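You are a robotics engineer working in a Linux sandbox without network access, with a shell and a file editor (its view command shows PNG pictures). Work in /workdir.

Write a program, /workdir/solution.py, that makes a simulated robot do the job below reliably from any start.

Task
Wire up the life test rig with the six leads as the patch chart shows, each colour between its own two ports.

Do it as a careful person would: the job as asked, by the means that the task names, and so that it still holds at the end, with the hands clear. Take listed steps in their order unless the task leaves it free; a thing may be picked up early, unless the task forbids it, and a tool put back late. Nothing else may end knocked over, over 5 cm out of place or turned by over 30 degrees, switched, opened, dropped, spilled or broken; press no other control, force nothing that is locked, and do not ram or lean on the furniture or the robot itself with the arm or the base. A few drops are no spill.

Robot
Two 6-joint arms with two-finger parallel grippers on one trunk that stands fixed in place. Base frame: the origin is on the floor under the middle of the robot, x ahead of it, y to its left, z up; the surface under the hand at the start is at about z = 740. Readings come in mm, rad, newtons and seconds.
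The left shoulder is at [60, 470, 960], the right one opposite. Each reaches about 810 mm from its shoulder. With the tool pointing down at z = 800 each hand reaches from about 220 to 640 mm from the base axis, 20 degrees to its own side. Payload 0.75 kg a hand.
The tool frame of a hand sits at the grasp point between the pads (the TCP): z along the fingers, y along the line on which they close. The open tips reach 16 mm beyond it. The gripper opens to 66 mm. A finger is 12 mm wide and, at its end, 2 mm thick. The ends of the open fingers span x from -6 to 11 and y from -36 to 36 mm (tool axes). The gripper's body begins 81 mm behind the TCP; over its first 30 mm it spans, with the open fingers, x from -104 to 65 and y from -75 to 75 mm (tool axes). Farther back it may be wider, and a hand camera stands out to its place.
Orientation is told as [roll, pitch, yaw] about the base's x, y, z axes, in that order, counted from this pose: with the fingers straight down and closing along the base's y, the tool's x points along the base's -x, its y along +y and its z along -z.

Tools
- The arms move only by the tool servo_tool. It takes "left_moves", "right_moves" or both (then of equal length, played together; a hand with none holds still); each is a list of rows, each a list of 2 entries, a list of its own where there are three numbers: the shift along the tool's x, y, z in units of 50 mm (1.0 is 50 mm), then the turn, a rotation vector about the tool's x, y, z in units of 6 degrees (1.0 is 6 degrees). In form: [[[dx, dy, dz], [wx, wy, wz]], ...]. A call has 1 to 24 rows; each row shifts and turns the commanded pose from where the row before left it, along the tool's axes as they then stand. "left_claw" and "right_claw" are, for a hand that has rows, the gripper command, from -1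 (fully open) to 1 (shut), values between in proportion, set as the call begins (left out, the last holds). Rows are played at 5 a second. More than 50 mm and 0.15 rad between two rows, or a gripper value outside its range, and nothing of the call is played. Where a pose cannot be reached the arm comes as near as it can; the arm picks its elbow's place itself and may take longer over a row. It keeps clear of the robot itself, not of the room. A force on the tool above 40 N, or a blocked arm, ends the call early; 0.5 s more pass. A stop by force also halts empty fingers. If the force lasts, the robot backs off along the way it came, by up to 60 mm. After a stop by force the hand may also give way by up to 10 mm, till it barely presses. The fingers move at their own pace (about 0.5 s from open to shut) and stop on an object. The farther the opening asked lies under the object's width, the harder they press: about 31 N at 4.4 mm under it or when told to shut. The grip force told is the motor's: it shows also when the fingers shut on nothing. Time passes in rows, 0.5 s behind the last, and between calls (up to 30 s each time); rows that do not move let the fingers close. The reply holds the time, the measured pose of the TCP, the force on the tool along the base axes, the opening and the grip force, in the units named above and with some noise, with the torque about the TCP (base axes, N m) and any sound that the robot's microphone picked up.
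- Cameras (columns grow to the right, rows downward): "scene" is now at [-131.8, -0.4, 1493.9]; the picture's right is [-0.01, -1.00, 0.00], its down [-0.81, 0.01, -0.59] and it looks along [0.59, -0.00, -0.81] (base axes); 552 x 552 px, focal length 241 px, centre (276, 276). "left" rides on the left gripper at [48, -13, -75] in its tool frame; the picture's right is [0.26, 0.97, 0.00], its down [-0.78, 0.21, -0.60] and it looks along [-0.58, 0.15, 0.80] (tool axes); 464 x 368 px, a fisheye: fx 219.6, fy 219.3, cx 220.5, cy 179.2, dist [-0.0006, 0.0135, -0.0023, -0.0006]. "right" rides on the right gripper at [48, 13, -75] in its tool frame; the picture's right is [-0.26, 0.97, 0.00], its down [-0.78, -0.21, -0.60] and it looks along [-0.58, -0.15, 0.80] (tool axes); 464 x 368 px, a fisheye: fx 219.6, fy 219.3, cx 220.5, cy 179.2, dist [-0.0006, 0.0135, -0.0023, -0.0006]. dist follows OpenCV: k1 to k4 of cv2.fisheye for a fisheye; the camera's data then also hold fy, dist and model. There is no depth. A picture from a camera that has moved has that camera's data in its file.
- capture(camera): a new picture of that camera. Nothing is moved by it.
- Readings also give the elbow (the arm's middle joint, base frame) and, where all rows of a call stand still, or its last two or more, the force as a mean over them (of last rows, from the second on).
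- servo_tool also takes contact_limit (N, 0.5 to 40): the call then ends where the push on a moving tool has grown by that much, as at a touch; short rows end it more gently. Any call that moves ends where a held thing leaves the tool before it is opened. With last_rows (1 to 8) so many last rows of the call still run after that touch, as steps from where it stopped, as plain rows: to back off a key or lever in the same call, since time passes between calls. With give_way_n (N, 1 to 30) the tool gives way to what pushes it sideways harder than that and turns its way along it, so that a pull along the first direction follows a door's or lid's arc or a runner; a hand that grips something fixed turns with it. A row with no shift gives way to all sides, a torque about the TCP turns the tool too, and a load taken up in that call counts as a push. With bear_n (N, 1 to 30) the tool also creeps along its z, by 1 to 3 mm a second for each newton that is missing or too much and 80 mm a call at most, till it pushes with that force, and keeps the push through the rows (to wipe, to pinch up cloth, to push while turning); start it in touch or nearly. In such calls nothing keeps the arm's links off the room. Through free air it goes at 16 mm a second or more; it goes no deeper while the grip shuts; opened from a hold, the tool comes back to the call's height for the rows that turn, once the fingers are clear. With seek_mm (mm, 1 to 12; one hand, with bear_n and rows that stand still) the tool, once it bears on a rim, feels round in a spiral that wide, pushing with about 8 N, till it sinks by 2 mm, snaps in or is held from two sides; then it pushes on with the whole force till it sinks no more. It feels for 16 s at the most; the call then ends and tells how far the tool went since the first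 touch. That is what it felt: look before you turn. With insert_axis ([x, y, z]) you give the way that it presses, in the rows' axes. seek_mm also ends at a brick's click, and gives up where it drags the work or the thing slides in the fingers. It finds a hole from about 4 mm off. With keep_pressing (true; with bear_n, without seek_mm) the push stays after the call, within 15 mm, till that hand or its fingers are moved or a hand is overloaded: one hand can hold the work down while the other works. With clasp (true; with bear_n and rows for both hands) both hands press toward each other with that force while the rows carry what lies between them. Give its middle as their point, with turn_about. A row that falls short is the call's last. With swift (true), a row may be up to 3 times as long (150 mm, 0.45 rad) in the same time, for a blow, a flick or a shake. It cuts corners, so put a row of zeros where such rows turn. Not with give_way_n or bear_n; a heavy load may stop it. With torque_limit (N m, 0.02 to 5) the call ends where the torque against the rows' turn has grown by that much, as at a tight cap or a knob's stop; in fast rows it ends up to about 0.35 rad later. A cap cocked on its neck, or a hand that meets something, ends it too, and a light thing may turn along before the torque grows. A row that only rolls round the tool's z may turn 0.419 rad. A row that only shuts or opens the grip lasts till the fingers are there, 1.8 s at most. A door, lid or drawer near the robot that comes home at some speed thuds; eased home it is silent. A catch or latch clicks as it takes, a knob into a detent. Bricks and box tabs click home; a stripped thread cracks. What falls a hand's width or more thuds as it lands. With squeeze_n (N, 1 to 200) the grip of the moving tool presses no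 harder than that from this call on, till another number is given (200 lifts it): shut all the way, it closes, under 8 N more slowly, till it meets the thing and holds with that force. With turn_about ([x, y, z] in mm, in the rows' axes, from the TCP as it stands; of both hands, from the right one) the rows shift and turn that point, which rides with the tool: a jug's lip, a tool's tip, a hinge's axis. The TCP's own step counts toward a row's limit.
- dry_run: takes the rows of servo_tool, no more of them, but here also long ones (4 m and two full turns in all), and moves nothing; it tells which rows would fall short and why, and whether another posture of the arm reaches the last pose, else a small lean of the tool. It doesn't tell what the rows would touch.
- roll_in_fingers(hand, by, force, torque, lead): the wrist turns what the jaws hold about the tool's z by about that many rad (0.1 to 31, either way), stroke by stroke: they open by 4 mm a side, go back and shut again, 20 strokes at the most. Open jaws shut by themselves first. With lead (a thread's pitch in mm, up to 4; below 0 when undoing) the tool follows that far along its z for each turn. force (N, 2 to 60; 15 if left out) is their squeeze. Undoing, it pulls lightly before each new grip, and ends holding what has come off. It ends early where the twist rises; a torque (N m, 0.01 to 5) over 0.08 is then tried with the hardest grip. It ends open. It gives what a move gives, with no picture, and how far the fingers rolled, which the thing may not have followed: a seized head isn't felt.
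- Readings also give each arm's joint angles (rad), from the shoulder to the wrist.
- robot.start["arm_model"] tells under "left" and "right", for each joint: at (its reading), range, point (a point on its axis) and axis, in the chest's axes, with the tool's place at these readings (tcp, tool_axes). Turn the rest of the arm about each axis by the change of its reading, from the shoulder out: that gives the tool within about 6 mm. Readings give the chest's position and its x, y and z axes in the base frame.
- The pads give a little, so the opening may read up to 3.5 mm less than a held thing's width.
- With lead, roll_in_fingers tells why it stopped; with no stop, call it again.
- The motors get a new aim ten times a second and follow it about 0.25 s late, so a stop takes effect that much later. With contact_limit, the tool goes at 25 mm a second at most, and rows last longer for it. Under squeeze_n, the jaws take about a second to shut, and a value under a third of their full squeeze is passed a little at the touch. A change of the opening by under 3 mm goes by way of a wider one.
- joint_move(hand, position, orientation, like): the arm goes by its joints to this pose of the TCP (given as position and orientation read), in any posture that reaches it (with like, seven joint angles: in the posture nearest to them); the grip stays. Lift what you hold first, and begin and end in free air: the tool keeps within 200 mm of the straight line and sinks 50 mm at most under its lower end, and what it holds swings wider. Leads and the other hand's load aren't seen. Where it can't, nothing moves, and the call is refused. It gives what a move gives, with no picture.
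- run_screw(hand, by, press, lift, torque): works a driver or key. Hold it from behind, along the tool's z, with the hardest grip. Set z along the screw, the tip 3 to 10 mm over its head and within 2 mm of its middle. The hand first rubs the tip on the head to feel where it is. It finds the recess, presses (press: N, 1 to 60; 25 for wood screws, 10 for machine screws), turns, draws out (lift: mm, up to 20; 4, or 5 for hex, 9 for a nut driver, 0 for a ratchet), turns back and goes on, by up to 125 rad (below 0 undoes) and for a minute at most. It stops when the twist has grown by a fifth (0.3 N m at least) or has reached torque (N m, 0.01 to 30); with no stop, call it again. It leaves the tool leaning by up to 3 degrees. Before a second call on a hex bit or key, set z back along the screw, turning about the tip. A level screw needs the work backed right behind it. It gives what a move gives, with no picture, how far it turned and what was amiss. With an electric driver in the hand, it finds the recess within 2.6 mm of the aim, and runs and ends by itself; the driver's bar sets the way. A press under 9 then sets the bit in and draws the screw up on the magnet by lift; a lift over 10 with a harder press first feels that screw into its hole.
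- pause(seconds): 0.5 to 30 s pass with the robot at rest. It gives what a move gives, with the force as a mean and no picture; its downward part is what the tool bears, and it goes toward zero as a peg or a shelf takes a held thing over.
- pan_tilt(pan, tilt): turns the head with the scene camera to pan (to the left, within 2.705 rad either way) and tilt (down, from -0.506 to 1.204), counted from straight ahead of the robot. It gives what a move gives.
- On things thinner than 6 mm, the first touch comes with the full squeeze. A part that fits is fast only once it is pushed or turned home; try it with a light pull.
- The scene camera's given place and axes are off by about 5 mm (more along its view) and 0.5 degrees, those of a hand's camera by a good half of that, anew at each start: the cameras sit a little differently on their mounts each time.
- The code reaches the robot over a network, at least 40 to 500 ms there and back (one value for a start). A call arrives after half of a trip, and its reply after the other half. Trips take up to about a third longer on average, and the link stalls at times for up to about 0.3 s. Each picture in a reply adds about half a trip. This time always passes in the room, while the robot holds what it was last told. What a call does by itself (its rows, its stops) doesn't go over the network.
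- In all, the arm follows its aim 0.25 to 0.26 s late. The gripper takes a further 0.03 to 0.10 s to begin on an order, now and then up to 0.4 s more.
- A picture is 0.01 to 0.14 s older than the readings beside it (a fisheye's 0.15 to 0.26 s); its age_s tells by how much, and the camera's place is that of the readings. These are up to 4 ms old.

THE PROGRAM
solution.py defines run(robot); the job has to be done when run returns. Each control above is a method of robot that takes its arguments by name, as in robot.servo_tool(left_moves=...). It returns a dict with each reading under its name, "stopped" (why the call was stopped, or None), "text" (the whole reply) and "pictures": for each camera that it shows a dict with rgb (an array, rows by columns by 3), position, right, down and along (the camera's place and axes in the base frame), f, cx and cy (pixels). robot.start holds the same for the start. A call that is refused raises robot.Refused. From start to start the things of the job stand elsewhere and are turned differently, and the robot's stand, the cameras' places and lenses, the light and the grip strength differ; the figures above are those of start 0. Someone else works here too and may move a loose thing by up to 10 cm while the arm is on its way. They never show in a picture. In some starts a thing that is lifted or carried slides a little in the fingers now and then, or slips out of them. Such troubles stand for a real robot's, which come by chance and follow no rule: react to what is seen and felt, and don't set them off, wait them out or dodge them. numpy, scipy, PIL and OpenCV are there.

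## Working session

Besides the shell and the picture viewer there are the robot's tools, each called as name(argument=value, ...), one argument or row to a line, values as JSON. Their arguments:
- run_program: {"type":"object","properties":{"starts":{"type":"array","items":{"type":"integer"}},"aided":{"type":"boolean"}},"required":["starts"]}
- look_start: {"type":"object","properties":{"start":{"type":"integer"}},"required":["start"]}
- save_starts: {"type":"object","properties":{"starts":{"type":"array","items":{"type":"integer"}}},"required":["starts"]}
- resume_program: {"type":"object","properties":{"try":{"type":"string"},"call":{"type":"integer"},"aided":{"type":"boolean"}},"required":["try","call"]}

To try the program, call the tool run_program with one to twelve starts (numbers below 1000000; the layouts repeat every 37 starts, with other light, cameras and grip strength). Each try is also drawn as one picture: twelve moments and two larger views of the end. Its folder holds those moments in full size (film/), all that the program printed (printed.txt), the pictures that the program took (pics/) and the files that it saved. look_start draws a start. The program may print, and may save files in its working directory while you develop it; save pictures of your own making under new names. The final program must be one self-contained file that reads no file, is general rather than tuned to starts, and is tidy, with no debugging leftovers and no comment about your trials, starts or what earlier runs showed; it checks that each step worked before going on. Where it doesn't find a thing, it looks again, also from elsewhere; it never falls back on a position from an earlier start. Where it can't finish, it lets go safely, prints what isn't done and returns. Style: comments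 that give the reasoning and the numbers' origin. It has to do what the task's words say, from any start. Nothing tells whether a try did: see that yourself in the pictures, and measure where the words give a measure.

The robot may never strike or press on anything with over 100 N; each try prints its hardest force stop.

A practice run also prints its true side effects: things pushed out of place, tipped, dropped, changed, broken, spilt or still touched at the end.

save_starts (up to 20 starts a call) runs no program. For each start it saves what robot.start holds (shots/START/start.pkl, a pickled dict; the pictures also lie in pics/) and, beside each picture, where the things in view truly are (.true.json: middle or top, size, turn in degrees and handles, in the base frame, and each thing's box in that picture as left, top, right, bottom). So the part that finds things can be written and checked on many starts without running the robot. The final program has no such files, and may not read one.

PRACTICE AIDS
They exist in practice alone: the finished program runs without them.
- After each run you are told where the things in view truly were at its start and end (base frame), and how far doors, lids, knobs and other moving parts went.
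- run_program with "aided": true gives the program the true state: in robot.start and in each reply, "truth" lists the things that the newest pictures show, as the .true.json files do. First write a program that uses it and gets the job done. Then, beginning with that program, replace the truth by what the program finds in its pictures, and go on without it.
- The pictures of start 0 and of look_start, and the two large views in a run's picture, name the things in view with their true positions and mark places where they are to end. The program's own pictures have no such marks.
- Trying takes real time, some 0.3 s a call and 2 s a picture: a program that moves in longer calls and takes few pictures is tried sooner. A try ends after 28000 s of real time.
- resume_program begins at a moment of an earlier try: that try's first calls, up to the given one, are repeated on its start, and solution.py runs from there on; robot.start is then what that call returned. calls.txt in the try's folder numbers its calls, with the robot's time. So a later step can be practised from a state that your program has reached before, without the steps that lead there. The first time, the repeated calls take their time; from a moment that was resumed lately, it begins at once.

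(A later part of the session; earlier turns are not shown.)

```bash
cd /workdir && cat src/e_plug.py src/g_hand.py src/h_held.py
```

```text
# ---------------------------------------------------------------------------
# Plugs lying about. Measured in close pictures: a pin of 14 x 4 mm, a body of
# 30 x 13 x 13 mm and a tail of 10 mm, on a cable 4 mm thick.
# ---------------------------------------------------------------------------
PIN, BODY, THICK = 14.0, 30.0, 13.0
# log(red / green) and log(blue / green) of each plastic against the mat. Shade leaves them alone.
HUES = {"red": (1.1, 0.0), "yellow": (0.3, -0.95), "blue": (-0.45, 0.75), "green": (-0.65, -0.3), "grey": (0.13, 0.08)}


class Plug:
    """A plug lying flat: the middle of its body and the direction of its pin."""

    def __init__(self, colour, place, angle, score):
        self.colour, self.place, self.angle, self.score = colour, np.array(place, float), angle, score

    @property
    def tip(self):
        return self.shifted(BODY / 2 + PIN, 0).place

    def shifted(self, ahead, left):
        return Plug(self.colour, self.place + rot_z(self.angle) @ [ahead, left, 0], self.angle, self.score)


def colour_evidence(rgb, seen, step, pixel):
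    """For each lead's colour, a map of how much a level view looks like it (0 to 1)."""
    light = np.log(cv2.GaussianBlur(rgb, (0, 0), 0.6) + 6)
    hue = light[..., [0, 2]] - light[..., 1:2]
    hue -= np.median(hue[seen], axis=0)
    maps = {}
    for colour, direction in HUES.items():
        size, (u, v) = norm(direction), unit(np.array(direction))
        maps[colour] = np.clip((hue @ [u, v] - 1.2 * np.abs(hue @ [-v, u]) - min(0.04, 0.12 * size)) / (0.85 * size), 0, 1)
    # White and black share the hue of grey, and are lighter and no lighter than the mat round them.
    plain = maps.pop("grey") * np.clip(1.3 - 3 * np.max(list(maps.values()), axis=0), 0, 1)
    grey = light.mean(2)
    grey = np.where(seen, grey, np.median(grey[seen]))
    grey = (grey - cv2.medianBlur((grey * 45).astype(np.uint8), 2 * int(22 / step) + 1) / 45).astype(np.float32)
    maps["white"] = np.clip((grey - 0.05) / 0.7, 0, 1) * np.minimum(2 * plain, 1)
    # The cameras' sharpening draws a dark line, two pixels wide, round light things.
    halo = cv2.dilate(cv2.GaussianBlur(grey, (0, 0), 2.5 / step), np.ones([2 * int(2.5 * pixel / step) + 1] * 2))
    maps["black"] = plain * np.clip(0.6 - 3 * grey, 0, 1) * np.clip(2.2 - 3 * halo, 0, 1)
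    return {colour: (m * seen).astype(np.float32) for colour, m in maps.items()}


def plug_pattern(angle, step, blur, colour):
    """Maps centred on a plug's body: its shape, the part that counts, and the room before its pin."""
    own = level_grid((0, 0), [step * (44 // step)] * 2, 0, step / 2) @ rot_z(angle)
    s, t = own[..., 0], np.abs(own[..., 1])
    behind = -s - BODY / 2
    shape = (np.abs(s) < BODY / 2) & (t < THICK / 2 + 0.5) | (behind > 0) & (t < np.maximum(4 - 0.15 * behind, 2))
    # The steel pin has the hue of the white and black plugs.
    shape = shape + {"white": 0.5, "black": 0.3}.get(colour, 0) * ((s > BODY / 2) & (s < BODY / 2 + PIN) & (t < 2))
    shape = cv2.GaussianBlur(shape.astype(np.float32), (0, 0), 2 * blur / step)
    maps = shape, (s > -40) & (s < 34) & (t < 13 + blur), (s > 28) & (s < 42) & (t < 5)
    return [m[::2, ::2].ravel().astype(np.float32) for m in maps]


class Ground:
    """A level patch of a picture, as a map of the leads' colours. `cover` hides parts of it."""

    def __init__(self, view, centre, half, cover):
        self.view, z = view, TABLE + THICK / 2
        self.pixel = norm(np.r_[centre[:2], z] - view.position) / view.focal[0]
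        self.step = float(np.clip(0.7 * self.pixel, 1.0, 2.2))
        self.grid = level_grid(centre[:2], np.add(half, 44), z, self.step)
        self.seen = view.shows(view.pixels(self.grid), 2)
        coarse = self.grid[1::2, 1::2]
        # The camera's place is known to about 3 mm.
        hidden = np.any([solid.hides(view.position, coarse, 3.0) for solid in cover], axis=0).astype(np.uint8)
        self.seen &= cv2.resize(hidden, self.seen.shape[::-1], interpolation=cv2.INTER_NEAREST) == 0
        self.seen[0, 0] = True
        self.evidence = colour_evidence(view.sample(view.rgb, self.grid).astype(np.float32), self.seen, self.step, self.pixel)

    def at(self, image, points):
        cells = (self.grid[0, 0, :2] - np.asarray(points)[..., :2]) / self.step
        return ndimage.map_coordinates(image, np.moveaxis(cells, -1, 0), order=1, mode="nearest")

    def clutter(self, points, blur, but=None):
        """How much of the ground round these points is covered by leads."""
        leads = np.max([m for colour, m in self.evidence.items() if colour != but], axis=0)
        return self.at(cv2.GaussianBlur(np.clip(2 * leads - 0.3, 0, 1), (0, 0), blur / self.step), points)

    def plugs(self, colour):
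        """The plugs of a colour that lie here, the likeliest first."""
        evidence, step = self.evidence[colour], self.step
        angles = np.arange(0, 2 * np.pi, rad(10))
        shape, mask, room = np.stack([plug_pattern(a, step, 0.5 + 0.55 * self.pixel, colour) for a in angles], -1)
        edge = int(44 // step)
        windows = [np.lib.stride_tricks.sliding_window_view(m, [2 * edge + 1] * 2) for m in (evidence, self.seen.astype(np.float32))]
        places = np.argwhere(cv2.GaussianBlur(evidence, (0, 0), 4 / step)[edge:-edge, edge:-edge] > 0.2)
        scores = np.zeros((len(angles), *evidence.shape), np.float32)
        for part in np.array_split(places, len(places) // 500 + 1):
            e, v = (w[part[:, 0], part[:, 1]].reshape(len(part), len(mask)) for w in windows)
            # Correlation over the seen part only. A match counts less if it is faint, if it is half
            # hidden, or if it goes on beyond the pin, as a cable or a crack does.
            count, sum_e, sum_s = v @ mask + 1, e @ mask, v @ (shape * mask)
            together = e @ (shape * mask) - sum_e * sum_s / count
            spread_e = np.maximum(e ** 2 @ mask - sum_e ** 2 / count, 0) + 0.002 * count
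            spread_s = np.maximum(v @ (shape ** 2 * mask) - sum_s ** 2 / count, 1)
            strength = np.maximum(together / spread_s, 1e-3)
            shown = np.minimum(sum_s / (shape * mask).sum(0), count / mask.sum(0) + 0.2)
            goes_on = e @ room / (v @ room + 1) / strength
            scores[:, part[:, 0] + edge, part[:, 1] + edge] = (
                together / np.sqrt(spread_e * spread_s) * np.minimum(strength / 0.45, 1) ** 0.5
                * np.minimum(shown + 0.1, 1) * np.clip(1.05 - 0.6 * goes_on, 0.7, 1)).T
        best, found = scores.max(0), []
        for y, x in np.argwhere((best == cv2.dilate(best, np.ones([2 * int(9 / step) + 1] * 2))) & (best > 0.45)):
            k = scores[:, y, x].argmax()
            around = scores[np.arange(k - 1, k + 2) % len(angles), y - 1:y + 2, x - 1:x + 2].max(axis=(1, 2))
            angle = angles[k] + rad(10) * vertex(*around)
            place = self.grid[0, 0] - step * np.r_[peak_of(best, y, x)[::-1], 0]
            # A cable has a plug's colour and length, but leaves most of its width bare.
            body = place + corners(np.arange(-12, 13, 2), np.arange(-5, 6), (0,)) @ rot_z(angle).T
            filled = np.percentile(np.r_[self.at(evidence, body)[self.at(self.seen * 1.0, body) > 0.9], 0], 25)
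            found.append(Plug(colour, place, wrap(angle), float(best[y, x] * min(0.65 + 1.2 * filled, 1))))
        found.sort(key=lambda plug: -plug.score)
        # A weaker match that overlaps a plug is that plug's tail or pin.
        return [p for i, p in enumerate(found) if not any(
            np.all(np.abs((p.place - o.place) @ rot_z(o.angle))[:2] < [32, 10]) for o in found[:i])]


def front_edge(view, start):
    """Where the bench's dark rim, or the robot's stand before it, ends the ground in front of x = start."""
    grid = level_grid((start - 160, 0), (160, 250), TABLE, 4.0)
    rows = np.median(view.sample(view.grey(), grid), axis=1)
    dark = np.flatnonzero(rows[4:] < 0.72 * rows[:-4])
    return grid[dark[0] + 3 if len(dark) else 20, 0, 0]
# ---------------------------------------------------------------------------
# The hand, and what stands in its way.
# ---------------------------------------------------------------------------
FINGERTIP = 16.0  # beyond the TCP
# A lying plug is taken with the hand leaning back over its cable. At 37 degrees the bracket on
# the hand's back clears the bench then, and the camera clears the panels once the plug is upright.
TILT = rad(37)
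LEAN = np.pi / 2 - TILT  # between such a plug and the fingers
JAWS = 27  # opening for a plug: 7 mm to spare a side, and the next plug lies 25 mm off
HOVER = 40  # from this height the hand takes its last look at a plug and comes straight down


@functools.lru_cache(None)
def hand_shape(sign, opening):
    """The hand's convex parts in its own axes, and points spread over them.

    Fingers, camera, rail, motor and bracket, as measured in pictures of one hand by the other.
    """
    finger = np.r_[corners((-6, 7), (0, 2), (FINGERTIP,)), corners((-21, 21), (2, 24), (-32,)),
                   corners((-30, 30), (2, 29), (-62,)), corners((-22, 22), (4, 29), (-85,))] + [0, opening / 2, 0]
    parts = [finger, finger * [1, -1, 1], corners((42, 66), (13 * sign - 10, 13 * sign + 10), (-93, -73)),
             corners((-32, 30), (-77, 77), (-112, -79)), corners((-36, 30), (-36, 36), (-235, -112)),
             corners((-110, -32), (-26, 26), (-148, -96))]
    cloud = np.array([a + (b - a) * t for part in parts for a, b in itertools.combinations(part, 2) for t in np.linspace(0, 1, 7)])
    solids = [Solid(part) for part in parts]
    # Only points on the parts' edges matter, and one for each 8 mm of them.
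    cloud = cloud[np.any([(np.abs(solid.heights(cloud)) < 0.01).sum(1) * (solid.gap(cloud) < 0.01) > 1 for solid in solids], axis=0)]
    return solids, np.concatenate([*parts, cloud[np.unique(np.round(cloud / 8), axis=0, return_index=True)[1]]])


class Fingers:
    """What a hand's own fingers hide from its camera."""

    def __init__(self, arm):
        self.tcp, self.axes = arm.pose()
        self.parts = hand_shape(arm.sign, round(arm.reading("opening")))[0][:2]

    def hides(self, eye, points, margin):
        eye, points = (eye - self.tcp) @ self.axes, (points - self.tcp) @ self.axes
        return np.any([part.hides(eye, points, margin) for part in self.parts], axis=0)


class Socket:
    """A port, the colour that the chart gives it, and whether its plug is in."""

    def __init__(self, box, name):
        self.box, self.name, self.colour, self.filled = box, name, None, False

    def __str__(self):
        return f"{self.colour} lead in {self.box.name} {self.name}"

    @property
    def place(self):
        return self.box.port(self.name)

    def outline(self):
        """Points on a plug that stands here."""
        return self.place + np.r_[corners((-6.5, 0, 6.5), (-6.5, 0, 6.5), (15, BODY)), corners((-3, 3), (-3, 3), (BODY + 10,))]


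class Bench:
    """The boxes, their sockets, the chart and the robot's own stand."""

    def __init__(self, boxes):
        self.boxes, self.chart, self.solids = boxes, None, []
        self.sockets = [Socket(box, name) for box in boxes for name in box.ports]

    def rebuild(self):
        self.solids = [Solid(box.to_base(corners(*[(-d / 2, d / 2) for d in box.size[:2]], (-box.size[2], 0)))) for box in self.boxes]
        # The chart is placed by the head camera alone, so it is taken 15 mm nearer and wider.
        sheet = on_sheet(self.chart - [15, 0, 0], corners((-SHEET[0] / 2 - 15, SHEET[0] / 2 + 15), (0, SHEET[1] + 15), (0,))[:, :2])
        self.solids.append(Solid(np.r_[sheet, sheet * [1, 1, 0] + TABLE * UP]))
        # The robot's stand is 95 mm higher than the bench and ends 175 mm ahead of its middle.
        self.solids.append(Solid(corners((-300, 180), (-800, 800), (600, 838))))

    def audit(self, found):
        """Note the ports that these matches show empty. Beside a plug a port's ring correlates by 0.9 at the most."""
        for socket, (box, mark, _, correlation) in itertools.product(self.sockets, found):
            if socket.filled and box is socket.box and norm(mark - box.ports[socket.name]) < 3 and correlation > 0.95:
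                note("AUDIT", str(socket), correlation)
                socket.filled = False

    def clearance(self, arm, tcp, axes, opening):
        """How far a hand in one or many poses stays from boxes, chart, stand and the plugs that are in."""
        parts, cloud = hand_shape(arm.sign, opening)
        cloud = tcp[..., None, :] + cloud @ np.swapaxes(axes, -1, -2)
        points = [box.to_base(corners(*[(-d / 2, d / 2) for d in box.size[:2]], (0,))) for box in self.boxes]
        points = (np.concatenate(points + [s.outline() for s in self.sockets if s.filled]) - tcp[..., None, :]) @ axes
        return np.min([solid.gap(cloud).min(-1) for solid in self.solids] + [part.gap(points).min(-1) for part in parts], axis=0)


class Grasp:
    """A way to take a lying plug: the fingertips stand on the bench on either side of its middle. The camera
    is on the pin's side (turn 0) or the cable's (turn pi), and the hand leans away from the camera by `tilt`.
    Jaws that come down turned by `skew` open wider, and twist the plug into line as they close."""

    def __init__(self, arm, turn=0.0, tilt=TILT, skew=0.0):
        self.arm, self.turn, self.tilt, self.skew = arm, turn, tilt, skew
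        self.axes, self.jaws = tool_axes(np.pi + turn + skew, tilt), JAWS + round(25 * abs(skew))
        self.for_plugging = (turn, tilt, skew) == (0, TILT, 0)

    def closed(self):
        return Grasp(self.arm, self.turn, self.tilt)

    def pose(self, place, angle, lift=0.0):
        axes = np.stack([heading(angle), heading(angle + np.pi / 2), heading(angle) * 0 + UP], -1) @ self.axes
        # A leaning finger stands on its corner, 6 mm off its middle.
        return place - FINGERTIP * axes[..., 2] + (6 * abs(np.sin(self.tilt)) - THICK / 2 + lift) * UP, axes

    def joints(self, plug, lift):
        q, reached = self.arm.joints_for(*self.pose(plug.place, plug.angle, lift), spare=0)
        if not reached:
            raise Trouble("the plug lies out of reach")
        return q

    def possible(self, bench, places, angles, spare=SPARE, room=6):
        """For which of these lying plugs the arm reaches this grasp, with room for the hand on its way down."""
        poses = [self.pose(np.array(places), np.array(angles), lift) for lift in (0, HOVER)]
        (low, low_ok), (high, high_ok) = (self.arm.joints_for(*pose, spare) for pose in poses)
        fits = low_ok & high_ok & (norm(high - low, axis=1) < 1)
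        for tcp, axes in poses:
            for part in np.array_split(np.flatnonzero(fits), fits.sum() // 200 + 1):
                fits[part] = bench.clearance(self.arm, tcp[part], axes[part], self.jaws) > room
        return fits

    def grip(self, plug, tcp, axes, on_edge=False):
        """The grip that the hand gets on a plug if it closes in this pose."""
        # That the fingertips stand on the bench fixes the height better than the readings do. Plugs
        # seen seated in their ports show that they then sit 2.9 mm farther up the pads than drawn.
        height, along = self.pose(plug.place, plug.angle)[0][2] - 2.9 - 2 * on_edge, heading(plug.angle) @ axes
        return Grip((plug.tip - np.r_[tcp[:2], height]) @ axes * [1, 0, 1], np.arctan2(along[0], along[2]), on_edge)


def upright_posture(bench, arm, socket, grip=None):
    """The best joint angles for pushing a plug into a socket; None if there are none."""
    grasp, plug = Grasp(arm), Plug(None, np.zeros(3), 0.0, 1.0)
    grip, best = grip or grasp.grip(plug, *grasp.pose(plug.place, plug.angle)), (None, -np.inf)
    for yaw in np.arange(-1.2, 1.21, 0.08):
        axes = tool_axes(yaw, -np.arcsin(grip.upright[0]))
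        q, reached = arm.joints_for(socket.place - axes @ grip.tip, axes)
        if reached:
            room = bench.clearance(arm, *arm.pose(arm.bring(q, grip.tip, socket.place - PIN * UP)), 20)
            # A bent elbow and a bent wrist are steadier; a straight wrist spins the forearm at the least change of pose.
            merit = min(room, 7) / 2 + 4 * min(q[2], 1.1) + 4 * min(q[4], 0.6) - 0.3 * abs(q[3]) - 0.5 * abs(yaw - socket.box.pose[2])
            # The cables rise straight out of the plugs that are in, and should not be pressed.
            for stub in ((s.place + np.outer((60, 80, 100), UP) - arm.pose(q)[0]) @ axes for s in bench.sockets if s.filled):
                merit -= max(25 - min(part.gap(stub).min() for part in hand_shape(arm.sign, 20)[0]), 0) / 25
            if room > 2 and max(abs(q[3]), abs(q[5])) < 2.6 and merit > best[1]:
                best = (q, merit)
    return best[0]
def held_edges(near, on_edge):
    """Stretches of a held plug's outline, as seen from the side `near` of the fingers' middle plane.

    Points count along the plug from its tip, across it, and toward the camera; the body's edges are
    rounded by about 1 mm. Gives the points and a weight for each stretch. The tip's weigh most, and
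    an edge that goes on beyond the tip counts against the fit.
    """
    edges = [((0, -0.7, 0), (0, 0.7, 0), 1.9)]
    for side in (-1, 1):
        for s, across, weight in ((-14.5, (2, 5), 1.5), (-43.7, (4, 5.3), 0.5)):
            edges.append((*[(s, side * t, 8.3 - t if on_edge else 6) for t in across], weight))
        rim = (8.1 * side, 0) if on_edge else (6.1 * side, -5 * side * near)
        edges += [((a, *rim), (b, *rim), 0.5) for a, b in ((-16, -22), (-24, -32), (-35, -42))]
        edges += [((a, 1.7 * side, 0), (b, 1.7 * side, 0), weight) for a, b, weight in ((-2, -5.5, 1), (-5.5, -9, 1), (1.5, 4, -0.6))]
        edges += [((-1.6, 1.6 * side, 0), (-0.2, 0.7 * side, 0), 1.3), ((-46, 3.3 * side, 0), (-53, 2.6 * side, 0), 0.3)]
    return np.array([np.linspace(a, b, 5) for a, b, _ in edges]), np.array([edge[2] for edge in edges])


class Grip:
    """A plug in the fingers: its pin's tip in the tool's axes, and its angle to the tool's z."""

    def __init__(self, tip, lean, on_edge=False):
        self.tip, self.lean, self.on_edge = np.array(tip, float), lean, on_edge
        self.view, self.slopes = None, []

    @property
    def upright(self):
        """The line of the tool that is to point straight down: the plug's, as far as the camera clears the panel."""
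        return self.frame(min(self.lean, LEAN + 0.03))[0]

    @staticmethod
    def frame(lean):
        return np.array([rot_y(lean)[:, 2], [0, 1, 0], rot_y(lean)[:, 0]])

    def take(self, view, tcp, axes):
        """Keep a picture. The camera rides on the hand, so all pictures show the plug at one place,
        each before another background."""
        self.view = View(view.picture, (view.position - tcp) @ axes, axes.T @ view.axes)
        light = cv2.GaussianBlur(20 * np.sqrt(view.rgb.astype(np.float32) + 4), (0, 0), 0.7)
        self.slopes = [[cv2.Sobel(light, cv2.CV_32F, 1 - k, k) / 8 for k in (0, 1)], *self.slopes[:2]]

    def measure(self, slack, pivot, hinge):
        """Fit the outline to the pictures. The plug may lie off by `slack` along and across itself, and be
        pivoted by up to `pivot` about the point `hinge` mm behind its tip."""
        ways = self.frame(self.lean)[:2]
        points, weights = held_edges(np.sign((self.view.position - self.tip)[1]), self.on_edge)
        step, pivots = 0.3 if slack[0] > 3 else 0.2, np.arange(-pivot, pivot + 0.01, 0.03)
        # A kinked cable can hold a lying plug's tail up, but hardly its pin.
        pivots = pivots[(self.lean + pivots > LEAN - 0.46) & (self.lean + pivots < LEAN + 0.16)]
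        shifts = level_grid((0, 0), step * np.round(np.add(slack, step) / step), 0, step)[..., :2]
        tips = [self.tip + hinge * (self.frame(self.lean + turn) - self.frame(self.lean))[0] for turn in pivots]
        scores = np.zeros((len(pivots), *shifts.shape[:2]))
        ages = 0.6 ** np.arange(len(self.slopes))
        for score, tip, turn in zip(scores, tips, pivots):
            outline = tip + points @ self.frame(self.lean + turn)
            lines = unit(self.view.pixels(outline[:, -1]) - self.view.pixels(outline[:, 0]))
            pixels = self.view.pixels(outline.reshape(-1, 3) + shifts.reshape(-1, 1, 2) @ ways).astype(np.float32)
            for slopes, share in zip(self.slopes, ages / ages.sum()):
                # Slopes are averaged with their signs, so that print behind the plug cancels out.
                right, down = (cv2.remap(slope, pixels, None, cv2.INTER_LINEAR).reshape(-1, *points.shape).mean(2) for slope in slopes)
                contrast = np.sqrt(norm(right * lines[:, 1:] - down * lines[:, :1], axis=2) + 1) @ weights / weights.sum()
                score += share * contrast.reshape(score.shape)
        likely = scores * (1 - 0.04 * np.sum((shifts / slack) ** 2, -1) - 0.04 * (pivots[:, None, None] / (pivot + 0.01)) ** 2)
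        inner = likely[:, 1:-1, 1:-1]
        k, y, x = np.add(np.unravel_index(inner.argmax(), inner.shape), (0, 1, 1))
        self.tip = tips[k] + (shifts[0, 0] - step * peak_of(scores[k], y, x)[::-1]) @ ways
        self.lean += pivots[k]
        return float(scores[k, y, x])
```

```bash
cd /workdir && cat src/i_cell.py src/d_survey.py
```

```text
# ---------------------------------------------------------------------------
# Moving about, and getting to know the bench.
# ---------------------------------------------------------------------------
CRUISE = TABLE + 195  # the fingers pass over the arches of the leads that are in
HEAD_POSES = [(0.0, 0.94), (0.1, 1.04), (-0.1, 0.84), (-0.2, 1.0), (0.2, 0.88)]  # pan and tilt; the first shows the whole bench


class Cell:
    """The robot at its bench. One arm works at a time while the other is parked."""

    def __init__(self, link, boxes):
        self.link, self.bench = link, Bench(boxes)
        self.arms = [Arm(link, "left"), Arm(link, "right")]
        self.parked = set()
        self.head_shift = np.zeros(6)  # what the head camera's given pose is off by
        self.front = None  # x of the bench's front edge
        self.held = None  # the grasp in which a plug is held
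        self.jolted = False  # whether something has happened that may have shifted a box

    def park_pose(self, arm):
        # Above and beside the leads: out of the other arm's way and out of the head camera's view.
        return arm.joints_for(np.array([290.0, -500.0 * arm.sign, 1020.0]), tool_axes(0))[0]

    def park(self, arm):
        if arm not in self.parked:
            self.travel(arm, self.park_pose(arm))
            self.parked.add(arm)

    def raised(self, arm, q):
        tcp, axes = arm.pose(q)
        if tcp[2] > CRUISE - 10:
            return q
        above = np.r_[tcp[:2], CRUISE]
        straight, reached = arm.joints_for(above, axes, spare=0)
        return straight if reached and norm(straight - q) < 0.9 else arm.bring(q, np.zeros(3), above)

    def routes(self, arm, goal, via):
        """Ways to a goal, the best first: straight if it is near, else up, across and down; by nearer
        and higher places if the chart or the stand is in the way."""
        (a, a_axes), (b, b_axes) = arm.pose(), arm.pose(goal)
        up, down = self.raised(arm, arm.q), self.raised(arm, goal)
        detours = [[np.r_[min(a[0], b[0]) - back, (a[1] + b[1]) / 2, max(CRUISE + 30, (a[2] + b[2]) / 2)]] for back in (0, 90)]
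        if not via and norm((a - b)[:2]) < 90 and norm(goal - arm.q) < 1.2 and min(a[2], b[2]) < TABLE + 80:
            yield [goal]
        for places in [via] * bool(via) + [[]] + detours:
            between = [arm.passing(q, place) for q, place in zip(np.linspace(up, down, len(places) + 2)[1:], places)]
            route = [arm.q, up, *[q for q in between if q is not None], down, goal]
            yield [q for before, q in zip(route, route[1:]) if q is not before] or [goal]

    def room(self, arm, route, opening):
        """The least clearance of the hand on a route from where it stands."""
        way = [arm.q] + [q for a, b in zip([arm.q, *route], route) for q in arm.way(a, b, 45)]
        return self.bench.clearance(arm, *map(np.array, zip(*map(arm.pose, way))), opening).min()

    def travel(self, arm, goal, opening=None, via=()):
        for other in self.arms:
            if other is not arm:
                self.park(other)
        self.parked.discard(arm)
        width = int(max(arm.reading("opening"), opening or 0) / 4 + 1) * 4
        if arm.adrift:
            note("adrift")
            arm.move(self.raised(arm, arm.q))
            arm.jump(arm.q)
        for dodge in ([-70, 0, 5], [-30, -70 * arm.sign, 5], [-30, 70 * arm.sign, 5], None):
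            start, best = arm.q, (-np.inf, None)
            enough = min(25, *[self.bench.clearance(arm, *arm.pose(q), width) - 3 for q in (start, goal)])
            for route in self.routes(arm, goal, list(via)):
                best = max(best, (self.room(arm, route, width), route), key=lambda option: option[0])
                if best[0] >= enough:
                    break
            if best[0] < min(enough, 0):
                raise Trouble("no free way for the hand")
            stopped = arm.move(*best[1], step=32 if self.held else 44, opening=opening)
            if self.held and arm.reading("opening") < 8:
                raise Trouble("the plug slipped out of the fingers")
            if not stopped:
                # Friction and sag keep a joint within 0.05 rad of its aim.
                arm.adrift |= np.abs(arm.aim - arm.q - LEAD.mean(0)).max() > 0.06
                return
            note("travel stopped", stopped)
            # Most likely a cable has caught. Pulling on would drag a box, so go back, and slip out on the level.
            self.jolted = True
            passed = np.argmin([norm(arm.pose(q)[0] - arm.pose()[0]) for q in best[1]])
            arm.move(*best[1][:passed][::-1], start)
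            if self.held or dodge is None:
                break
            tcp, axes = arm.pose()
            aside = arm.passing(arm.q, tcp + rot_z(bearing(tcp - arm.shoulder)) @ dodge)
            if aside is not None and self.room(arm, [aside], width) > min(enough, 2):
                arm.move(aside, step=15)
        raise Trouble(stopped)

    def vantage(self, arm, target, distance, pitches, turns):
        """Joint angles from which the hand camera sees a place past its own fingers; None if there are none."""
        camera, sight = np.array([48, 13 * arm.sign, -75]), unit(np.array([-0.2, 0, 1]))
        for pitch, turn in itertools.product(pitches, turns):
            axes = tool_axes(bearing(target - arm.shoulder) - arm.sign * rad(turn), rad(pitch))
            tcp = target - axes @ (camera + distance * sight)
            q, reached = arm.joints_for(tcp, axes)
            if reached and self.bench.clearance(arm, tcp, axes, 68) > 25:
                return q
        return None

    def head_picture(self):
        return View(self.link.capture("scene")).moved(self.head_shift)

    def head_view(self):
        for arm in self.arms:
            self.park(arm)
        return self.head_picture()

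    def overview(self):
        """A picture of the bench by the head camera. The boxes are measured anew if one has moved."""
        view = self.head_view()
        for box in self.bench.boxes:
            score, pose = spot_box(view, box, box.pose, (25, 25, 0.09))
            # A panel under its leads correlates by 0.4 to 0.6, and another box's panel nearly as well.
            if score < 0.5:
                better, place = spot_box(view, box, box.pose, (150, 150, 0.51))
                note("wide", box.name, score, better, place - box.pose)
                if better > max(score + 0.1, 0.45) and all(other.distance(place) > 30 for other in self.bench.boxes if other is not box):
                    score, pose = better, place
            # From here it is placed to 3 mm and 0.04 rad.
            if score > 0.4 and (norm(pose[:2] - box.pose[:2]) > 7 or abs(pose[2] - box.pose[2]) > 0.07):
                note("MOVED", box.name, score, pose - box.pose)
                box.pose, self.jolted = pose, True
        if self.jolted:
            self.bench.rebuild()
            self.survey()
            view = self.head_view()
        return view

    def survey(self):
        """Place the boxes and both arms to a millimetre, from eight close looks."""
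        bench, self.jolted = self.bench, False
        survey, (front, *rear) = Survey(bench.boxes, self.arms), sorted(bench.boxes, key=lambda box: box.pose[0])
        # The hand keeps above the arches of the leads.
        distance = 240 if any(socket.filled for socket in bench.sockets) else 200
        for arm in self.arms:
            near, far = sorted(rear, key=lambda box: arm.sign * box.pose[1])
            middles = [box.to_base(np.zeros(3)) for box in (front, near, far)]
            for target, pitches, turns in ((middles[0], (10, 0, -10, -20, -30), (45, 30)), (middles[1], (-10, -20, -30), (-10, 0)),
                                           ((middles[1] + middles[2]) / 2, (-45, -55), (25, 35, 15)), (middles[0], (-45, -55), (-25, -35, 0, 25))):
                q = self.vantage(arm, target, distance, pitches, turns)
                if q is not None:
                    self.travel(arm, q, opening=66)
                    tag("survey")
                    located = locate(arm.look(), bench.boxes, 8, 0.08)
                    note("survey", located and len(located[1]))
                    if located:
                        survey.add(arm, *located)
                        survey.fit(5)
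                        bench.audit(located[1])
        if len({sight[0] for sight in survey.sights}) < len(self.arms):
            raise Trouble("the hands do not see the boxes")
        survey.fit()
        shift = np.mean([box.pose for box in bench.boxes] - survey.first, axis=0)[:2]
        self.head_shift[:2] += shift
        bench.chart[:2] += shift
        bench.rebuild()
        note("boxes", [box.pose for box in bench.boxes], "shift", self.head_shift[:2], [arm.error for arm in self.arms])

    def turn_head(self, pan, tilt):
        self.link.call("pan_tilt", pan=pan, tilt=tilt)
        self.link.call("pause", seconds=0.5)
        return self.head_view()

    def prepare(self):
        """Find the boxes and read the chart. Its letters are 4 pixels high, so the evidence of several
        poses of the head is added up till the reading is clear."""
        bench, missing, evidence = self.bench, list(self.bench.boxes), (0, 0)
        for arm in self.arms:
            arm.jump(self.park_pose(arm))
            self.parked.add(arm)
        for pose in HEAD_POSES:
            view = self.turn_head(*pose)
            # A bare panel correlates by 0.75 or more, the chart by 0.45.
            for box in list(missing):
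                score, box.pose = spot_box(view, box)
                note(box.name, score, box.pose)
                if score > 0.6:
                    missing.remove(box)
            front, *rear = sorted(bench.boxes, key=lambda box: box.pose[0])
            score, chart = spot_chart(view, np.mean([box.pose for box in rear], axis=0))
            if score > 0.35 and not missing:
                bench.chart = chart if bench.chart is None else bench.chart
                evidence = [a + b for a, b in zip(evidence, chart_evidence(view, chart, bench.boxes))]
                (bar_rows, bar_lead), (port_rows, port_lead) = map(best_match, evidence)
                note("chart", score, chart, bar_lead, port_lead, port_rows)
                if min(bar_lead, port_lead) > 0.25:
                    break
        if bench.chart is None:
            raise Trouble("the boxes and the chart are not to be seen")
        colours = dict(zip(bar_rows, BARS))
        for socket, row in zip(bench.sockets, port_rows):
            socket.colour = colours[row]
        self.front = front_edge(self.turn_head(*HEAD_POSES[0]), front.pose[0] - 75)
        note("front", self.front)
        bench.rebuild()
        self.survey()
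class Survey:
    """The boxes' poses and both arms' errors, fitted together to the print seen by the hands."""

    def __init__(self, boxes, arms):
        self.boxes, self.arms, self.sights = boxes, arms, []
        self.first = np.array([b.pose for b in boxes])
        self.estimate = np.zeros(3 * len(boxes) + len(arms) * len(ARM_SPREAD))

    def add(self, arm, view, found):
        owners = np.array([self.boxes.index(f[0]) for f in found])
        own, pixels = np.array([f[1] for f in found]), np.array([f[2] for f in found])
        points = np.array([b.to_base(c) for b, c, _, _ in found])
        # Beyond the fitted errors a camera's pose scatters by about 1 mm and 0.3 degrees, which
        # moves all marks of one picture together.
        scatter = np.stack([(view.moved(d).pixels(points) - view.pixels(points)).ravel()
                            for d in np.diag([1.0] * 3 + [0.005] * 3)], -1)
        cov = np.diag(np.repeat(pixel_error([f[3] for f in found]), 2) ** 2) + scatter @ scatter.T
        self.sights.append((arm, arm.q.copy(), view.picture, owners, own, pixels, np.linalg.inv(np.linalg.cholesky(cov))))

    def split(self, x):
        return self.first + x[:self.first.size].reshape(-1, 3), x[self.first.size:].reshape(len(self.arms), -1)

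    def misses(self, x):
        poses, errors = self.split(x)
        rows = []
        for arm, q, picture, owners, own, pixels, whiten in self.sights:
            points = np.stack([b.to_base(own, p) for b, p in zip(self.boxes, poses)])[owners, np.arange(len(own))]
            seen = arm.view(picture, q, errors[self.arms.index(arm)]).pixels(points)
            rows.append((whiten @ (seen - pixels).ravel()).reshape(-1, 2))
        return np.concatenate(rows)

    def fit(self, rounds=8):
        # The head camera placed the boxes to about 10 mm and 3 degrees.
        spread = np.r_[np.tile([10, 10, 0.05], len(self.boxes)), np.tile(ARM_SPREAD, len(self.arms))]
        self.estimate = solve(self.misses, spread, self.estimate, rounds)
        poses, errors = self.split(self.estimate)
        for box, pose in zip(self.boxes, poses):
            box.pose = pose
        for arm, error in zip(self.arms, errors):
            arm.error = error
```

```bash
cd /workdir && sed -n 215,252p src/k_job.py && cat t_det.py && cat mkdet.py && cat cl.sh && cat rep.py && cat fake.py t_smoke.py t_smoke2.py
```

```text
    def plan(self, plugs, ground, taker):
        """Choose a plug and a grasp. Gives them with the plug as it is to be laid first, or with None to go straight on."""
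        options = []
        for plug in plugs:
            beside = plug.place + corners((-12, -4, 4), (-13, -9, 0, 9, 13), (0,)) @ rot_z(plug.angle).T
            cost = 3 * (1 - self.credit(plug)) + 5 * ground.clutter(beside, 2, plug.colour).mean() + 0.8 * self.shunning(plug.place)
            direct = Grasp(taker).possible(self.bench, [plug.place], [plug.angle], SPARE / 2, 4)[0]
            # If it cannot be laid for the taker, the other arm may lay it better for itself first.
            options += [(cost, plug, None)] * bool(direct) + [(cost + (1.5 if arm is taker else 6), plug, arm) for arm in self.arms]
        least, best = np.inf, None
        for _, plug, arm in sorted(options, key=lambda option: option[0]):
            # Beyond a cost of 1000 the cable would not come to lie on free ground.
            if least < 1000 or best and self.tried and arm not in (None, taker):
                break
            cost, grasp, laid = self.staging(plug, self.givers(plug), arm) if arm else (0, Grasp(taker), None)
            if cost < least:
                least, best = cost, (plug, grasp, laid)
        return best

    # ---- taking, carrying and laying ----

    def touch_down(self, grasp, plug, opening=None):
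        """Lower the fingertips on to the bench, so that their height is certain, and stop pressing.
        Gives how far above the bench they stand."""
        arm = grasp.arm
        stopped = arm.move(grasp.joints(plug, 20), step=15, opening=opening) or arm.move(grasp.joints(plug, 6), step=9)
        if not stopped and (arm.pose()[0] - grasp.pose(plug.place, plug.angle)[0])[2] < 10.5:
            # The farther the arm reaches, the softer it is and the deeper it has to aim.
            arm.move(grasp.joints(plug, -2 - norm((plug.place - arm.shoulder)[:2]) / 120), step=5)
        arm.play([arm.rest()])
        miss = arm.pose()[0] - grasp.pose(plug.place, plug.angle)[0]
        note("touch", miss @ rot_z(plug.angle))
        return miss[2]

    @staticmethod
    def neighbours(ground, plug):
        """How far from a plug's left and right side the next plug begins, and whether anything at all lies within the jaws."""
from dev import *
from sh import dec
import sys
D=pickle.load(open('det.pkl','rb')); B=mk(); be=Bench(B)
def ground(e):
    p=dec(e['p']); V=View(p,*p['view'])
    for b,q in zip(B,p['boxes']): b.pose=q
    be.chart=p['chart']; be.rebuild()
    class A: sign=1 if p['cam']=='right' else -1; pose=lambda:p['pose']; reading=lambda n:p['state'][p['cam']+'_opening']
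    return Ground(V,np.r_[e['centre'],746],(22,22) if e['kind']=='hover' else (85,85),be.solids+[Fingers(A)])
def one(i):
    e=D[i]; G=ground(e); f=G.plugs(e['colour']); res=[]
    for t in e['T']:
        c=np.array(t['centre'])
        if np.abs(c[:2]-e['centre']).max()>(15 if e['kind']=='hover' else 45): continue
        q=min(f,key=lambda q:norm((q.place-c)[:2]),default=None)
        if q is None or norm((q.place-c)[:2])>16: res.append((0,0,0)); continue
        res.append((q.score,np.degrees(wrap(q.angle-rad(t['yaw']-90))),norm((q.place-c)[:2])))
    false=[q.score for q in f if all(norm((q.place-t['centre'])[:2])>16 for t in e['T'])] if e['T'] else []
    return i,res,max(false,default=0)
if __name__=='__main__':
    from multiprocessing import Pool
    cols=sys.argv[1].split(','); idx=[i for i,e in enumerate(D) if e['colour'] in cols or cols==['all']]
    R=Pool(2).map(one,idx,8)
    for c in sorted({D[i]['colour'] for i in idx}):
        for kind in ('inspect','hover'):
            X=[(D[i]['run']+':%d'%D[i]['k'],*r) for i,res,_ in R if D[i]['colour']==c and D[i]['kind']==kind for r in res]
            s=np.array([x[1] for x in X]); a=np.abs([x[2] for x in X]); F=sorted([(round(f,2),D[i]['run']+':%d'%D[i]['k']) for i,_,f in R if D[i]['colour']==c and D[i]['kind']==kind])[::-1]
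            print(c,kind,len(X),'score pct',np.percentile(s,[2,10,50]),'low',(s<0.6).sum(),'rev',((a>150)&(s>0.5)).sum(),'angle pct',np.percentile(a[(a<30)&(s>0.5)],[50,90,98]),'false',F[:3])
            if len(sys.argv)>2: print('    ',[(x[0],round(x[1],2),round(x[2])) for x in X if x[1]<0.62 or abs(x[2])>150][:40])
# collects hover / inspect pictures with truth into det.pkl
import glob,re,pickle,numpy as np
from sh import pics
out=[]
for d in sorted(glob.glob('runs/03[25]_*')):
    P=pics(d); L=open(d+'/log.txt').read().split('\n'); colour=None; centre=None
    for i,l in enumerate(L):
        if l.startswith('== '): colour=l.split()[1]
        if l.startswith('plan'): centre=[float(x) for x in re.search(r'\(([^)]*)\)',l)[1].split()]
        m=re.match(r'    #(\d+) pic (\d+) (\w+) (hover|inspect)',l)
        if m:
            p=P[int(m[2])]
            if m[4]=='inspect': centre=[float(x) for x in re.search(r'\(([^)]*)\)',L[i+1])[1].split()][:2]
            T=[t for t in p['truth'] if t['name']==colour+' plug' and t['centre'][2]<757]
            out.append(dict(p=p,run=d[5:8]+'_'+d.split('start')[1],k=int(m[2]),kind=m[4],colour=colour,centre=centre,T=T))
pickle.dump(out,open('det.pkl','wb')); print(len(out)); print(out[0]['T'],out[0]['centre'])
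awk '/^    #.* pic /{p=p" p"$3; next} /^    #/{f=$0; sub(/.*F /,"F ",f); sub(/ op [0-9.]+/,"",f); next} {print $0, " <", f, p; f=""; p=""}' runs/$1/log.txt | cut -c1-170
import sys,glob,re
for d in sorted(glob.glob(f'/workdir/runs/{int(sys.argv[1]):03d}_*'),key=lambda s:int(s.split('start')[-1])):
    if len(sys.argv)>2 and d.split('start')[-1] not in sys.argv[2:]: continue
    out=d.split('start')[-1]+':'; n=''
    for l in open(d+'/log.txt'):
        w=l.split()
        if l.startswith('    #'): n=w[0]
        if l.startswith('plan'): out+=f' |{n} {w[1][:3]} {w[4][0]}{w[5][:3]} '+w[6][0].upper()+('' if l.strip().endswith('None') else 'stage')
        elif l.startswith('TROUBLE'): out+=f' !!{n} '+l[8:48].strip()+'!!'
        elif l.startswith(('CRASH','END','NOTE','CAP','SHAKE','AUDIT','FAST','RIDER','MOVED')) or re.match(r'\w*Error',l): out+=' '+l.strip()[:70]
        elif l.startswith('FEEL'): out+=f' f{float(w[1]):.0f}'
        elif l.startswith('lay '): out+=' lay'
        elif l.startswith('standing'): out+=f'({float(w[1]):.0f})'
        elif l.startswith('PECK'): out+=f' ok' if w[2]=='True' else f' x{float(w[3]):.0f}'
        elif 'swept' in l: out+=' sw'
        elif 'STOP' in l: out+=' STOP'+w[0]
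    print(out)
# kinematic stand-in for smoke tests of the planning code (no pictures of its own)
import pickle
from dev import *
import dev
class Fake:
    class Refused(Exception): pass
    def __init__(s,start=1):
        s.start=pickle.load(open(f'/workdir/shots/{start}/start.pkl','rb')); s.r=dict(s.start); s.r['text']=''; s.r['stopped']=None
        s.sh={h:np.add(s.r['chest position'],s.r['arm_model'][h]['point'][1]) for h in('left','right')}; s.pose={}; s.rowsn=0; s.swifts=0
    def put(s,h,p,R):
        sign=1 if h=='right' else -1
        q=posture(p-s.sh[h],R); s.pose[h]=(p,R)
        if np.isnan(q).any(): print('fake: unreachable'); return
        yaw,pitch,roll=Rotation.from_matrix(R@tool_axes(0)).as_euler('ZYX')
        s.r=dict(s.r); s.r[h+'_position']=list(p); s.r[h+'_orientation']=[roll,pitch,yaw]; s.r[h+'_joint angles']=[sign*q[0],q[1],0,q[2],sign*q[3],q[4],sign*q[5]]
    def joint_move(s,hand,position,orientation,like=None):
        s.put(hand,np.array(position),tool_axes(orientation[2],orientation[1],orientation[0])); return s.r
    def servo_tool(s,**k):
        for h in('left','right'):
            if h+'_moves' in k:
                p,R=s.pose[h]
                assert 1<=len(k[h+'_moves'])<=24
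                for a,b in k[h+'_moves']:
                    f=3 if k.get('swift') else 1; assert norm(a)<=f and norm(b)*rad(6)<=0.15*f,(a,b)
                    s.swifts+=f==3
                    p=p+R@np.array(a)*50; R=R@rot_of(np.array(b)*rad(6)); s.rowsn+=1
                s.put(h,p,R)
                if h+'_claw' in k: s.r[h+'_opening']=max(33*(1-k[h+'_claw']),12)
        s.r['clock']=s.rowsn/5
        return s.r
def cell_from(state,start=1):
    link=Link(Fake(start)); cell=Cell(link,mk())
    for a in cell.arms: a.jump(cell.park_pose(a))
    restore(cell,state)
    for a in cell.arms: a.jump(cell.park_pose(a)); cell.parked.add(a)
    return cell
from fake import *
from sh import pics,dec,sheet
import time,sys,dev
class LL:
    def say(s,*a):
        if V or a[0]=='hang' and H: print('   ',*map(fmt,a))
    def keep(s): pass
V='v' in sys.argv; H='h' in sys.argv
dev.L=LL(); ims=[]
COL=dict(red=(255,0,0),green=(0,255,0),blue=(60,120,255),yellow=(255,255,0),white=(255,255,255),black=(0,0,0))
for s in map(int,sys.argv[1].split(',')):
    cell=cell_from(sorted(glob.glob(f'runs/028_start{s}/state*.pkl'),key=lambda f:int(f.split('state')[-1][:-4]))[0],s-37); job=Job(cell)
    P=[p for p in pics(f'28_{s}') if p['cam']=='scene']; v=View(dec(P[1])).moved(cell.head_shift)
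    cell.link.capture=lambda c:v.picture
    if 's' in sys.argv: job.burdened=lambda *a,n=itertools.count(): next(n)%2==0
    job.ground=Ground(v,(450,30),(260,600),cell.bench.solids); done=[]
    g=level_grid((450,30),(270,620),TABLE+5,1.8); im=np.ascontiguousarray(cv2.remap(v.rgb,v.pixels(g).astype(np.float32),None,cv2.INTER_CUBIC))
    px=lambda p:(int((650-p[1])/1.8),int((720-p[0])/1.8))
    def arrow(p,a,c,t=2): cv2.arrowedLine(im,px(p-20*heading(a)),px(p+25*heading(a)),COL[c],t)
    for col in job.order():
        t=time.process_time(); c0=cell.link.readings['clock']; out=f'{s} {col}'
        pl=job.ground.plugs(col)[:2]; job.tried=[]
        try:
          for step in range(5):
            if not job.sockets(col,False): break
            (socket,taker),*later=job.course(col)
            plan=job.plan(pl,job.ground,taker)
            if not plan: out+=' NONE'; break
            plug,grasp,laid=plan
            cell.travel(grasp.arm,grasp.joints(plug,HOVER),opening=JAWS); job.touch_down(grasp,plug); grasp.arm.play([grasp.arm.aim],opening=0); cell.held=grasp
            grip=grasp.grip(plug,*grasp.arm.pose())
            if laid:
                c=''
                if not job.sockets(col,True):
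                    c,e=job.trails(col,grasp.arm,plug.place,laid.place[None],np.array([laid.angle])); c='%.0f'%c[0]
                    cv2.polylines(im,[np.array([px(e[0]),px(laid.shifted(-STRAIGHT,0).place),px(laid.place)])],False,COL[col],1); cv2.circle(im,px(e[0]),4,COL[col],1)
                job.lay(laid); pl=[laid]; out+=f' | {grasp.arm.side[0]} t{grasp.turn:.0f} {grasp.tilt:.1f} lay {fmt(laid.place[:2])} {laid.angle:.1f} {c}'; arrow(laid.place,laid.angle,col,1); continue
            ins=Insertion(cell,taker,socket,grip); ins.sight=lambda:None; ins.measure=lambda *a:None; ins.standing=lambda:0
            if later:
                place,landing=job.landing_for_port(col,taker,plug.place,socket,later[0][1]); via=job.paying_out(col,plug.place,landing,socket.place,ins.posture)
                pl=[Plug(col,place,bearing(landing-socket.place),1)]; arrow(place,pl[0].angle,col); out+=f' land d{norm((place-socket.place)[:2]):.0f}'
            else: via=job.overhead(job.sockets(col,True)[0],socket.place,55)
            miss=sum(taker.passing(taker.q,p) is None for p in via)
            ins.approach(via); ins.release(); out+=f' | {taker.side[0]} {socket.box.name[0]}{socket.name} b{len(ins.beside())}'+(f' miss{miss}' if miss else '')
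        except Trouble as e: out+=f' TROUBLE {e}'; job.let_go(col)
        job.ground.evidence[col]*=0
        print(out,'cpu %.1f sim %.0f'%(time.process_time()-t,cell.link.readings['clock']-c0),flush=True)
    ims.append(im)
sheet(ims,2)
print('swift rows',cell.link.robot.swifts)
# runs every branch of Insertion.run on the kinematic stand-in, with random outcomes
from fake import *
from sh import pics,dec
import dev,random,collections
C=collections.Counter()
class LL:
    def say(s,*a): C[a[0]]+=1
    def keep(s): pass
dev.L=LL()
s=39; P=[p for p in pics('30_39') if p['tag']=='black']
for k in range(25):
    random.seed(k)
    cell=cell_from(sorted(glob.glob(f'runs/030_start{s}/state*.pkl'),key=lambda f:int(f.split('state')[-1][:-4]))[0],s-37); job=Job(cell)
    (socket,taker),*later=job.course('black'); grasp=Grasp(taker); plug=Plug(None,np.zeros(3),0.,1.); grip=grasp.grip(plug,*grasp.pose(plug.place,0.))
    taker.play([taker.aim],opening=0); cell.held=grasp
    ins=Insertion(cell,taker,socket,grip)
    def sight():
        v=taker.view(dec(P[0])) ; tcp,axes=taker.pose(); p0=P[0]; pos,ax=p0['view']; t0,a0=p0['pose']
        v=View(dec(p0),tcp+axes@((pos-t0)@a0),axes@a0.T@ax); ins.eye=v.position; grip.take(v,tcp,axes)
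        ins.goal=socket.place+UP*random.choice([0,0,0,0,-4,4,8])
    ins.sight=sight
    d0=ins.depth
    ins.depth=lambda: np.float64(min(d0(),floor[0]))
    floor=[0]; lo=ins.lower
    def lower(f): floor[0]=random.choice([0,0,0,0,-4,5,9,13]); return lo(f)
    ins.lower=lower; ins.snapped=lambda:random.random()<0.01
    if k%3==0: ins.pull=lambda:False
    try: ins.approach(); ins.run(); C['ok']+=1
    except Trouble as e: C[str(e)]+=1
print(C)
```

```bash
cd /workdir && sh cl.sh 041_start74 | tail -120; ls runs | tail -30; cat st_stand.py
```

```text
VARIANT 0  <  
sight goal (-0.66 1.86 -0.18) tip (24.1 -0.47 27.6) -0.09 4.12 off (1.05 0.75 -12.0)  < F (-11.0 -8.0 5.0)    p0
standing 2.52  <  
wiggle 6 3 (0.83 0.53 -10.7)   < F (0.00 0.00 -9.0)   
sight goal (-0.72 1.55 0.31) tip (24.4 -0.46 27.8) -0.09 4.01 off (0.93 0.93 -11.4)  < F (3.0 3.0 -8.0)    p1
standing 3.05  <  
wiggle 9 5 (0.69 1.27 -10.0)   < F (-1.00 -1.00 -12.0)   
sight goal (0.02 2.37 0.44) tip (23.8 -0.11 28.1) -0.12 3.99 off (0.72 0.73 -9.8)  < F (-1.00 -1.00 -11.0)    p2
standing 4.59  <  
wiggle 12 5 (7.9 4.3 9.9)   < F (6.0 4.0 -6.0)   
sight goal (1.20 3.2 0.25) tip (27.4 -0.23 23.2) 0.09 4.34 off (1.08 3.8 11.6)  < F (6.0 4.0 -6.0)    p3
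  straighten  <  
  miss (7.4 1.30) 12.82  < F (2.00 -0.00 4.0)    p4
  miss (1.02 -3.0) 5.86  < F (5.0 3.0 -4.0)   
  miss (0.49 0.69) 9.03  < F (6.0 3.0 -3.0)   
  entry (-5.6 1.91 -0.81) -7.00  < F (-1.00 -2.00 5.0)   
swept 3 (3.9 2.18 -5.5)  < F (-22.0 -18.0 11.0)   
  miss (-1.30 -5.5) -5.43  < F (20.0 12.0 0.00)    p5 p6
  miss (-1.90 -1.21) 7.28  < F (2.00 2.00 -1.00)   
  miss (2.50 0.19) 14.78  < F (7.0 4.0 -1.00)   
  miss (-0.82 0.48) 9.73  < F (6.0 4.0 -2.00)   
  entry (0.75 7.5 -1.03) -7.00  < F (-4.0 -4.0 5.0)   
swept 9 (20.6 -18.9 -1.21)  < F (-11.0 -2.00 7.0)   
  miss (5.6 7.3) -0.72  < F (2.00 -2.00 5.0)    p7 p8
  miss (-0.94 2.65) 7.58  < F (7.0 4.0 -2.00)   
  miss (0.85 -0.43) 7.90  < F (8.0 5.0 -2.00)   
  entry (-1.30 -6.5 -0.97) -7.00  < F (-2.00 -3.0 6.0)   
swept 6 (-14.3 11.4 -0.38)  < F (2.00 -0.00 5.0)   
  miss (-20.2 13.6) -0.94  < F (-7.0 6.0 7.0)    p9 p10
  miss (0.61 -2.30) 12.26  < F (6.0 4.0 2.00)   
  miss (-0.61 1.22) 15.05  < F (5.0 2.00 1.00)   
  entry (4.5 -0.09 -0.49) -7.00  < F (-2.00 -2.00 5.0)   
swept 9 (-24.6 -24.6 -0.71)  < F (15.0 10.0 2.00)   
sight goal (1.06 4.1 -0.40) tip (24.4 -0.59 26.4) -0.06 4.15 off (7.4 -4.6 -1.39)  < F (-14.0 -10.0 9.0)    p11 p12
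  miss (6.7 -15.7) -1.39  <  
  miss (-1.07 2.79) 9.96  < F (8.0 5.0 -2.00)   
  miss (0.22 -1.19) 7.90  < F (4.0 2.00 -3.0)   
  entry (0.00 10.1 -1.37) -7.00  < F (-9.0 -8.0 10.0)   
sight goal (0.91 4.2 -0.38) tip (24.3 -1.04 26.4) -0.06 3.80 off (0.23 9.6 -1.26)  < F (-9.0 -8.0 10.0)    p13
FEEL -3.26  <  
sight goal (0.91 4.2 -0.38) tip (25.1 -0.45 23.3) -0.15 3.77 off (-2.75 10.2 -0.13)  <  
  straighten  <  
  few marks 2  < F (-1.00 0.00 3.0)    p14
  miss (13.5 5.1) 15.46  <  
  miss (-0.06 -0.94) 2.45  < F (4.0 1.00 -2.00)   
  miss (-0.25 -1.28) 3.30  < F (12.0 3.0 -4.0)   
  miss (0.60 -1.25) 5.24  < F (5.0 2.00 -2.00)   
  miss (-0.60 -0.41) 2.69  < F (9.0 1.00 -2.00)   
  miss (-0.12 0.72) 3.02  < F (11.0 3.0 -2.00)   
  entry (1.55 0.93 -1.02) -7.00  < F (-9.0 -4.0 8.0)   
  push 6.00 (1.90 0.78 -1.49)   < F (-13.0 -5.0 14.0)   
  push 9.00 (2.70 0.57 -1.91)   < F (-7.0 -2.00 15.0)   
  push 12.00 (3.8 0.76 -2.88)   < F (-8.0 -2.00 20.0)   
  push 15.00 (4.7 1.03 -4.2)   < F (0.00 1.00 21.0)   
  push 15 (5.1 1.24 -4.4)   < F (7.0 3.0 21.0)   
PECK 0 False 4.42 seen (1.41 1.14 -1.02) (0.00 0.00 0.00) 0  <  
  few marks 3  < F (-6.0 -2.00 3.0)    p15
sight goal (1.40 2.01 -1.13) tip (27.3 -0.59 22.5) -0.06 3.92 off (3.2 1.56 -3.2)  <  
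standing 12.70  <  
TRUTH open [[[607.00 -152.00 817.00] -28.00 53]] off (3.4 2.07 -3.1)  < F (-9.0 -2.00 1.00)    p16
TRUTH left [[[607.00 -151.00 817.00] -29.00 53]] off (-26.3 -1.02 37.1)  < F (16.0 6.0 -5.0)    p17
END 2 t 451.00 cpu 9.43  < F (10.0 -0.00 2.00)    p18
033_start447
033_start484
033_start521
034_start558
034_start595
034_start632
034_start669
034_start706
034_start743
034_start780
034_start817
034_start854
035_start114
035_start118
035_start122
035_start151
035_start58
035_start59
035_start60
035_start61
035_start74
035_start87
035_start89
035_start92
036_start74
037_start74
038_start74
039_start74
040_start74
041_start74
import sys,glob,re,numpy as np
from sh import pics
for d in sorted(glob.glob(f'runs/032_*')):
    P=pics(d); L=open(d+'/log.txt').read().split('\n'); k=0; out=''
    for i,l in enumerate(L):
        m=re.match(r'    #(\d+) pic (\d+)',l)
        if m: k=int(m[2]); n=m[1]
        if l.startswith('plan'): job=l.split()[1:6]
        if l.startswith('PECK 0 True'): out+=' |'+job[0][:3]+job[3][0]+job[4][:3]
        if l.startswith('standing'):
            c=[t for t in P[k]['truth'] if t['name']==job[0]+' plug' and t['centre'][2]>790 and t['tilt']<30]
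            if not c: continue
            c=min(c,key=lambda t:np.linalg.norm(np.subtract(t['centre'],P[k]['pose'][0])))
            out+=f" {float(l.split()[1]):.1f}/{c['centre'][2]-(798 if job[3]=='sample' else 813):.0f},{c['tilt']}"
    print(d[-2:],out)
```

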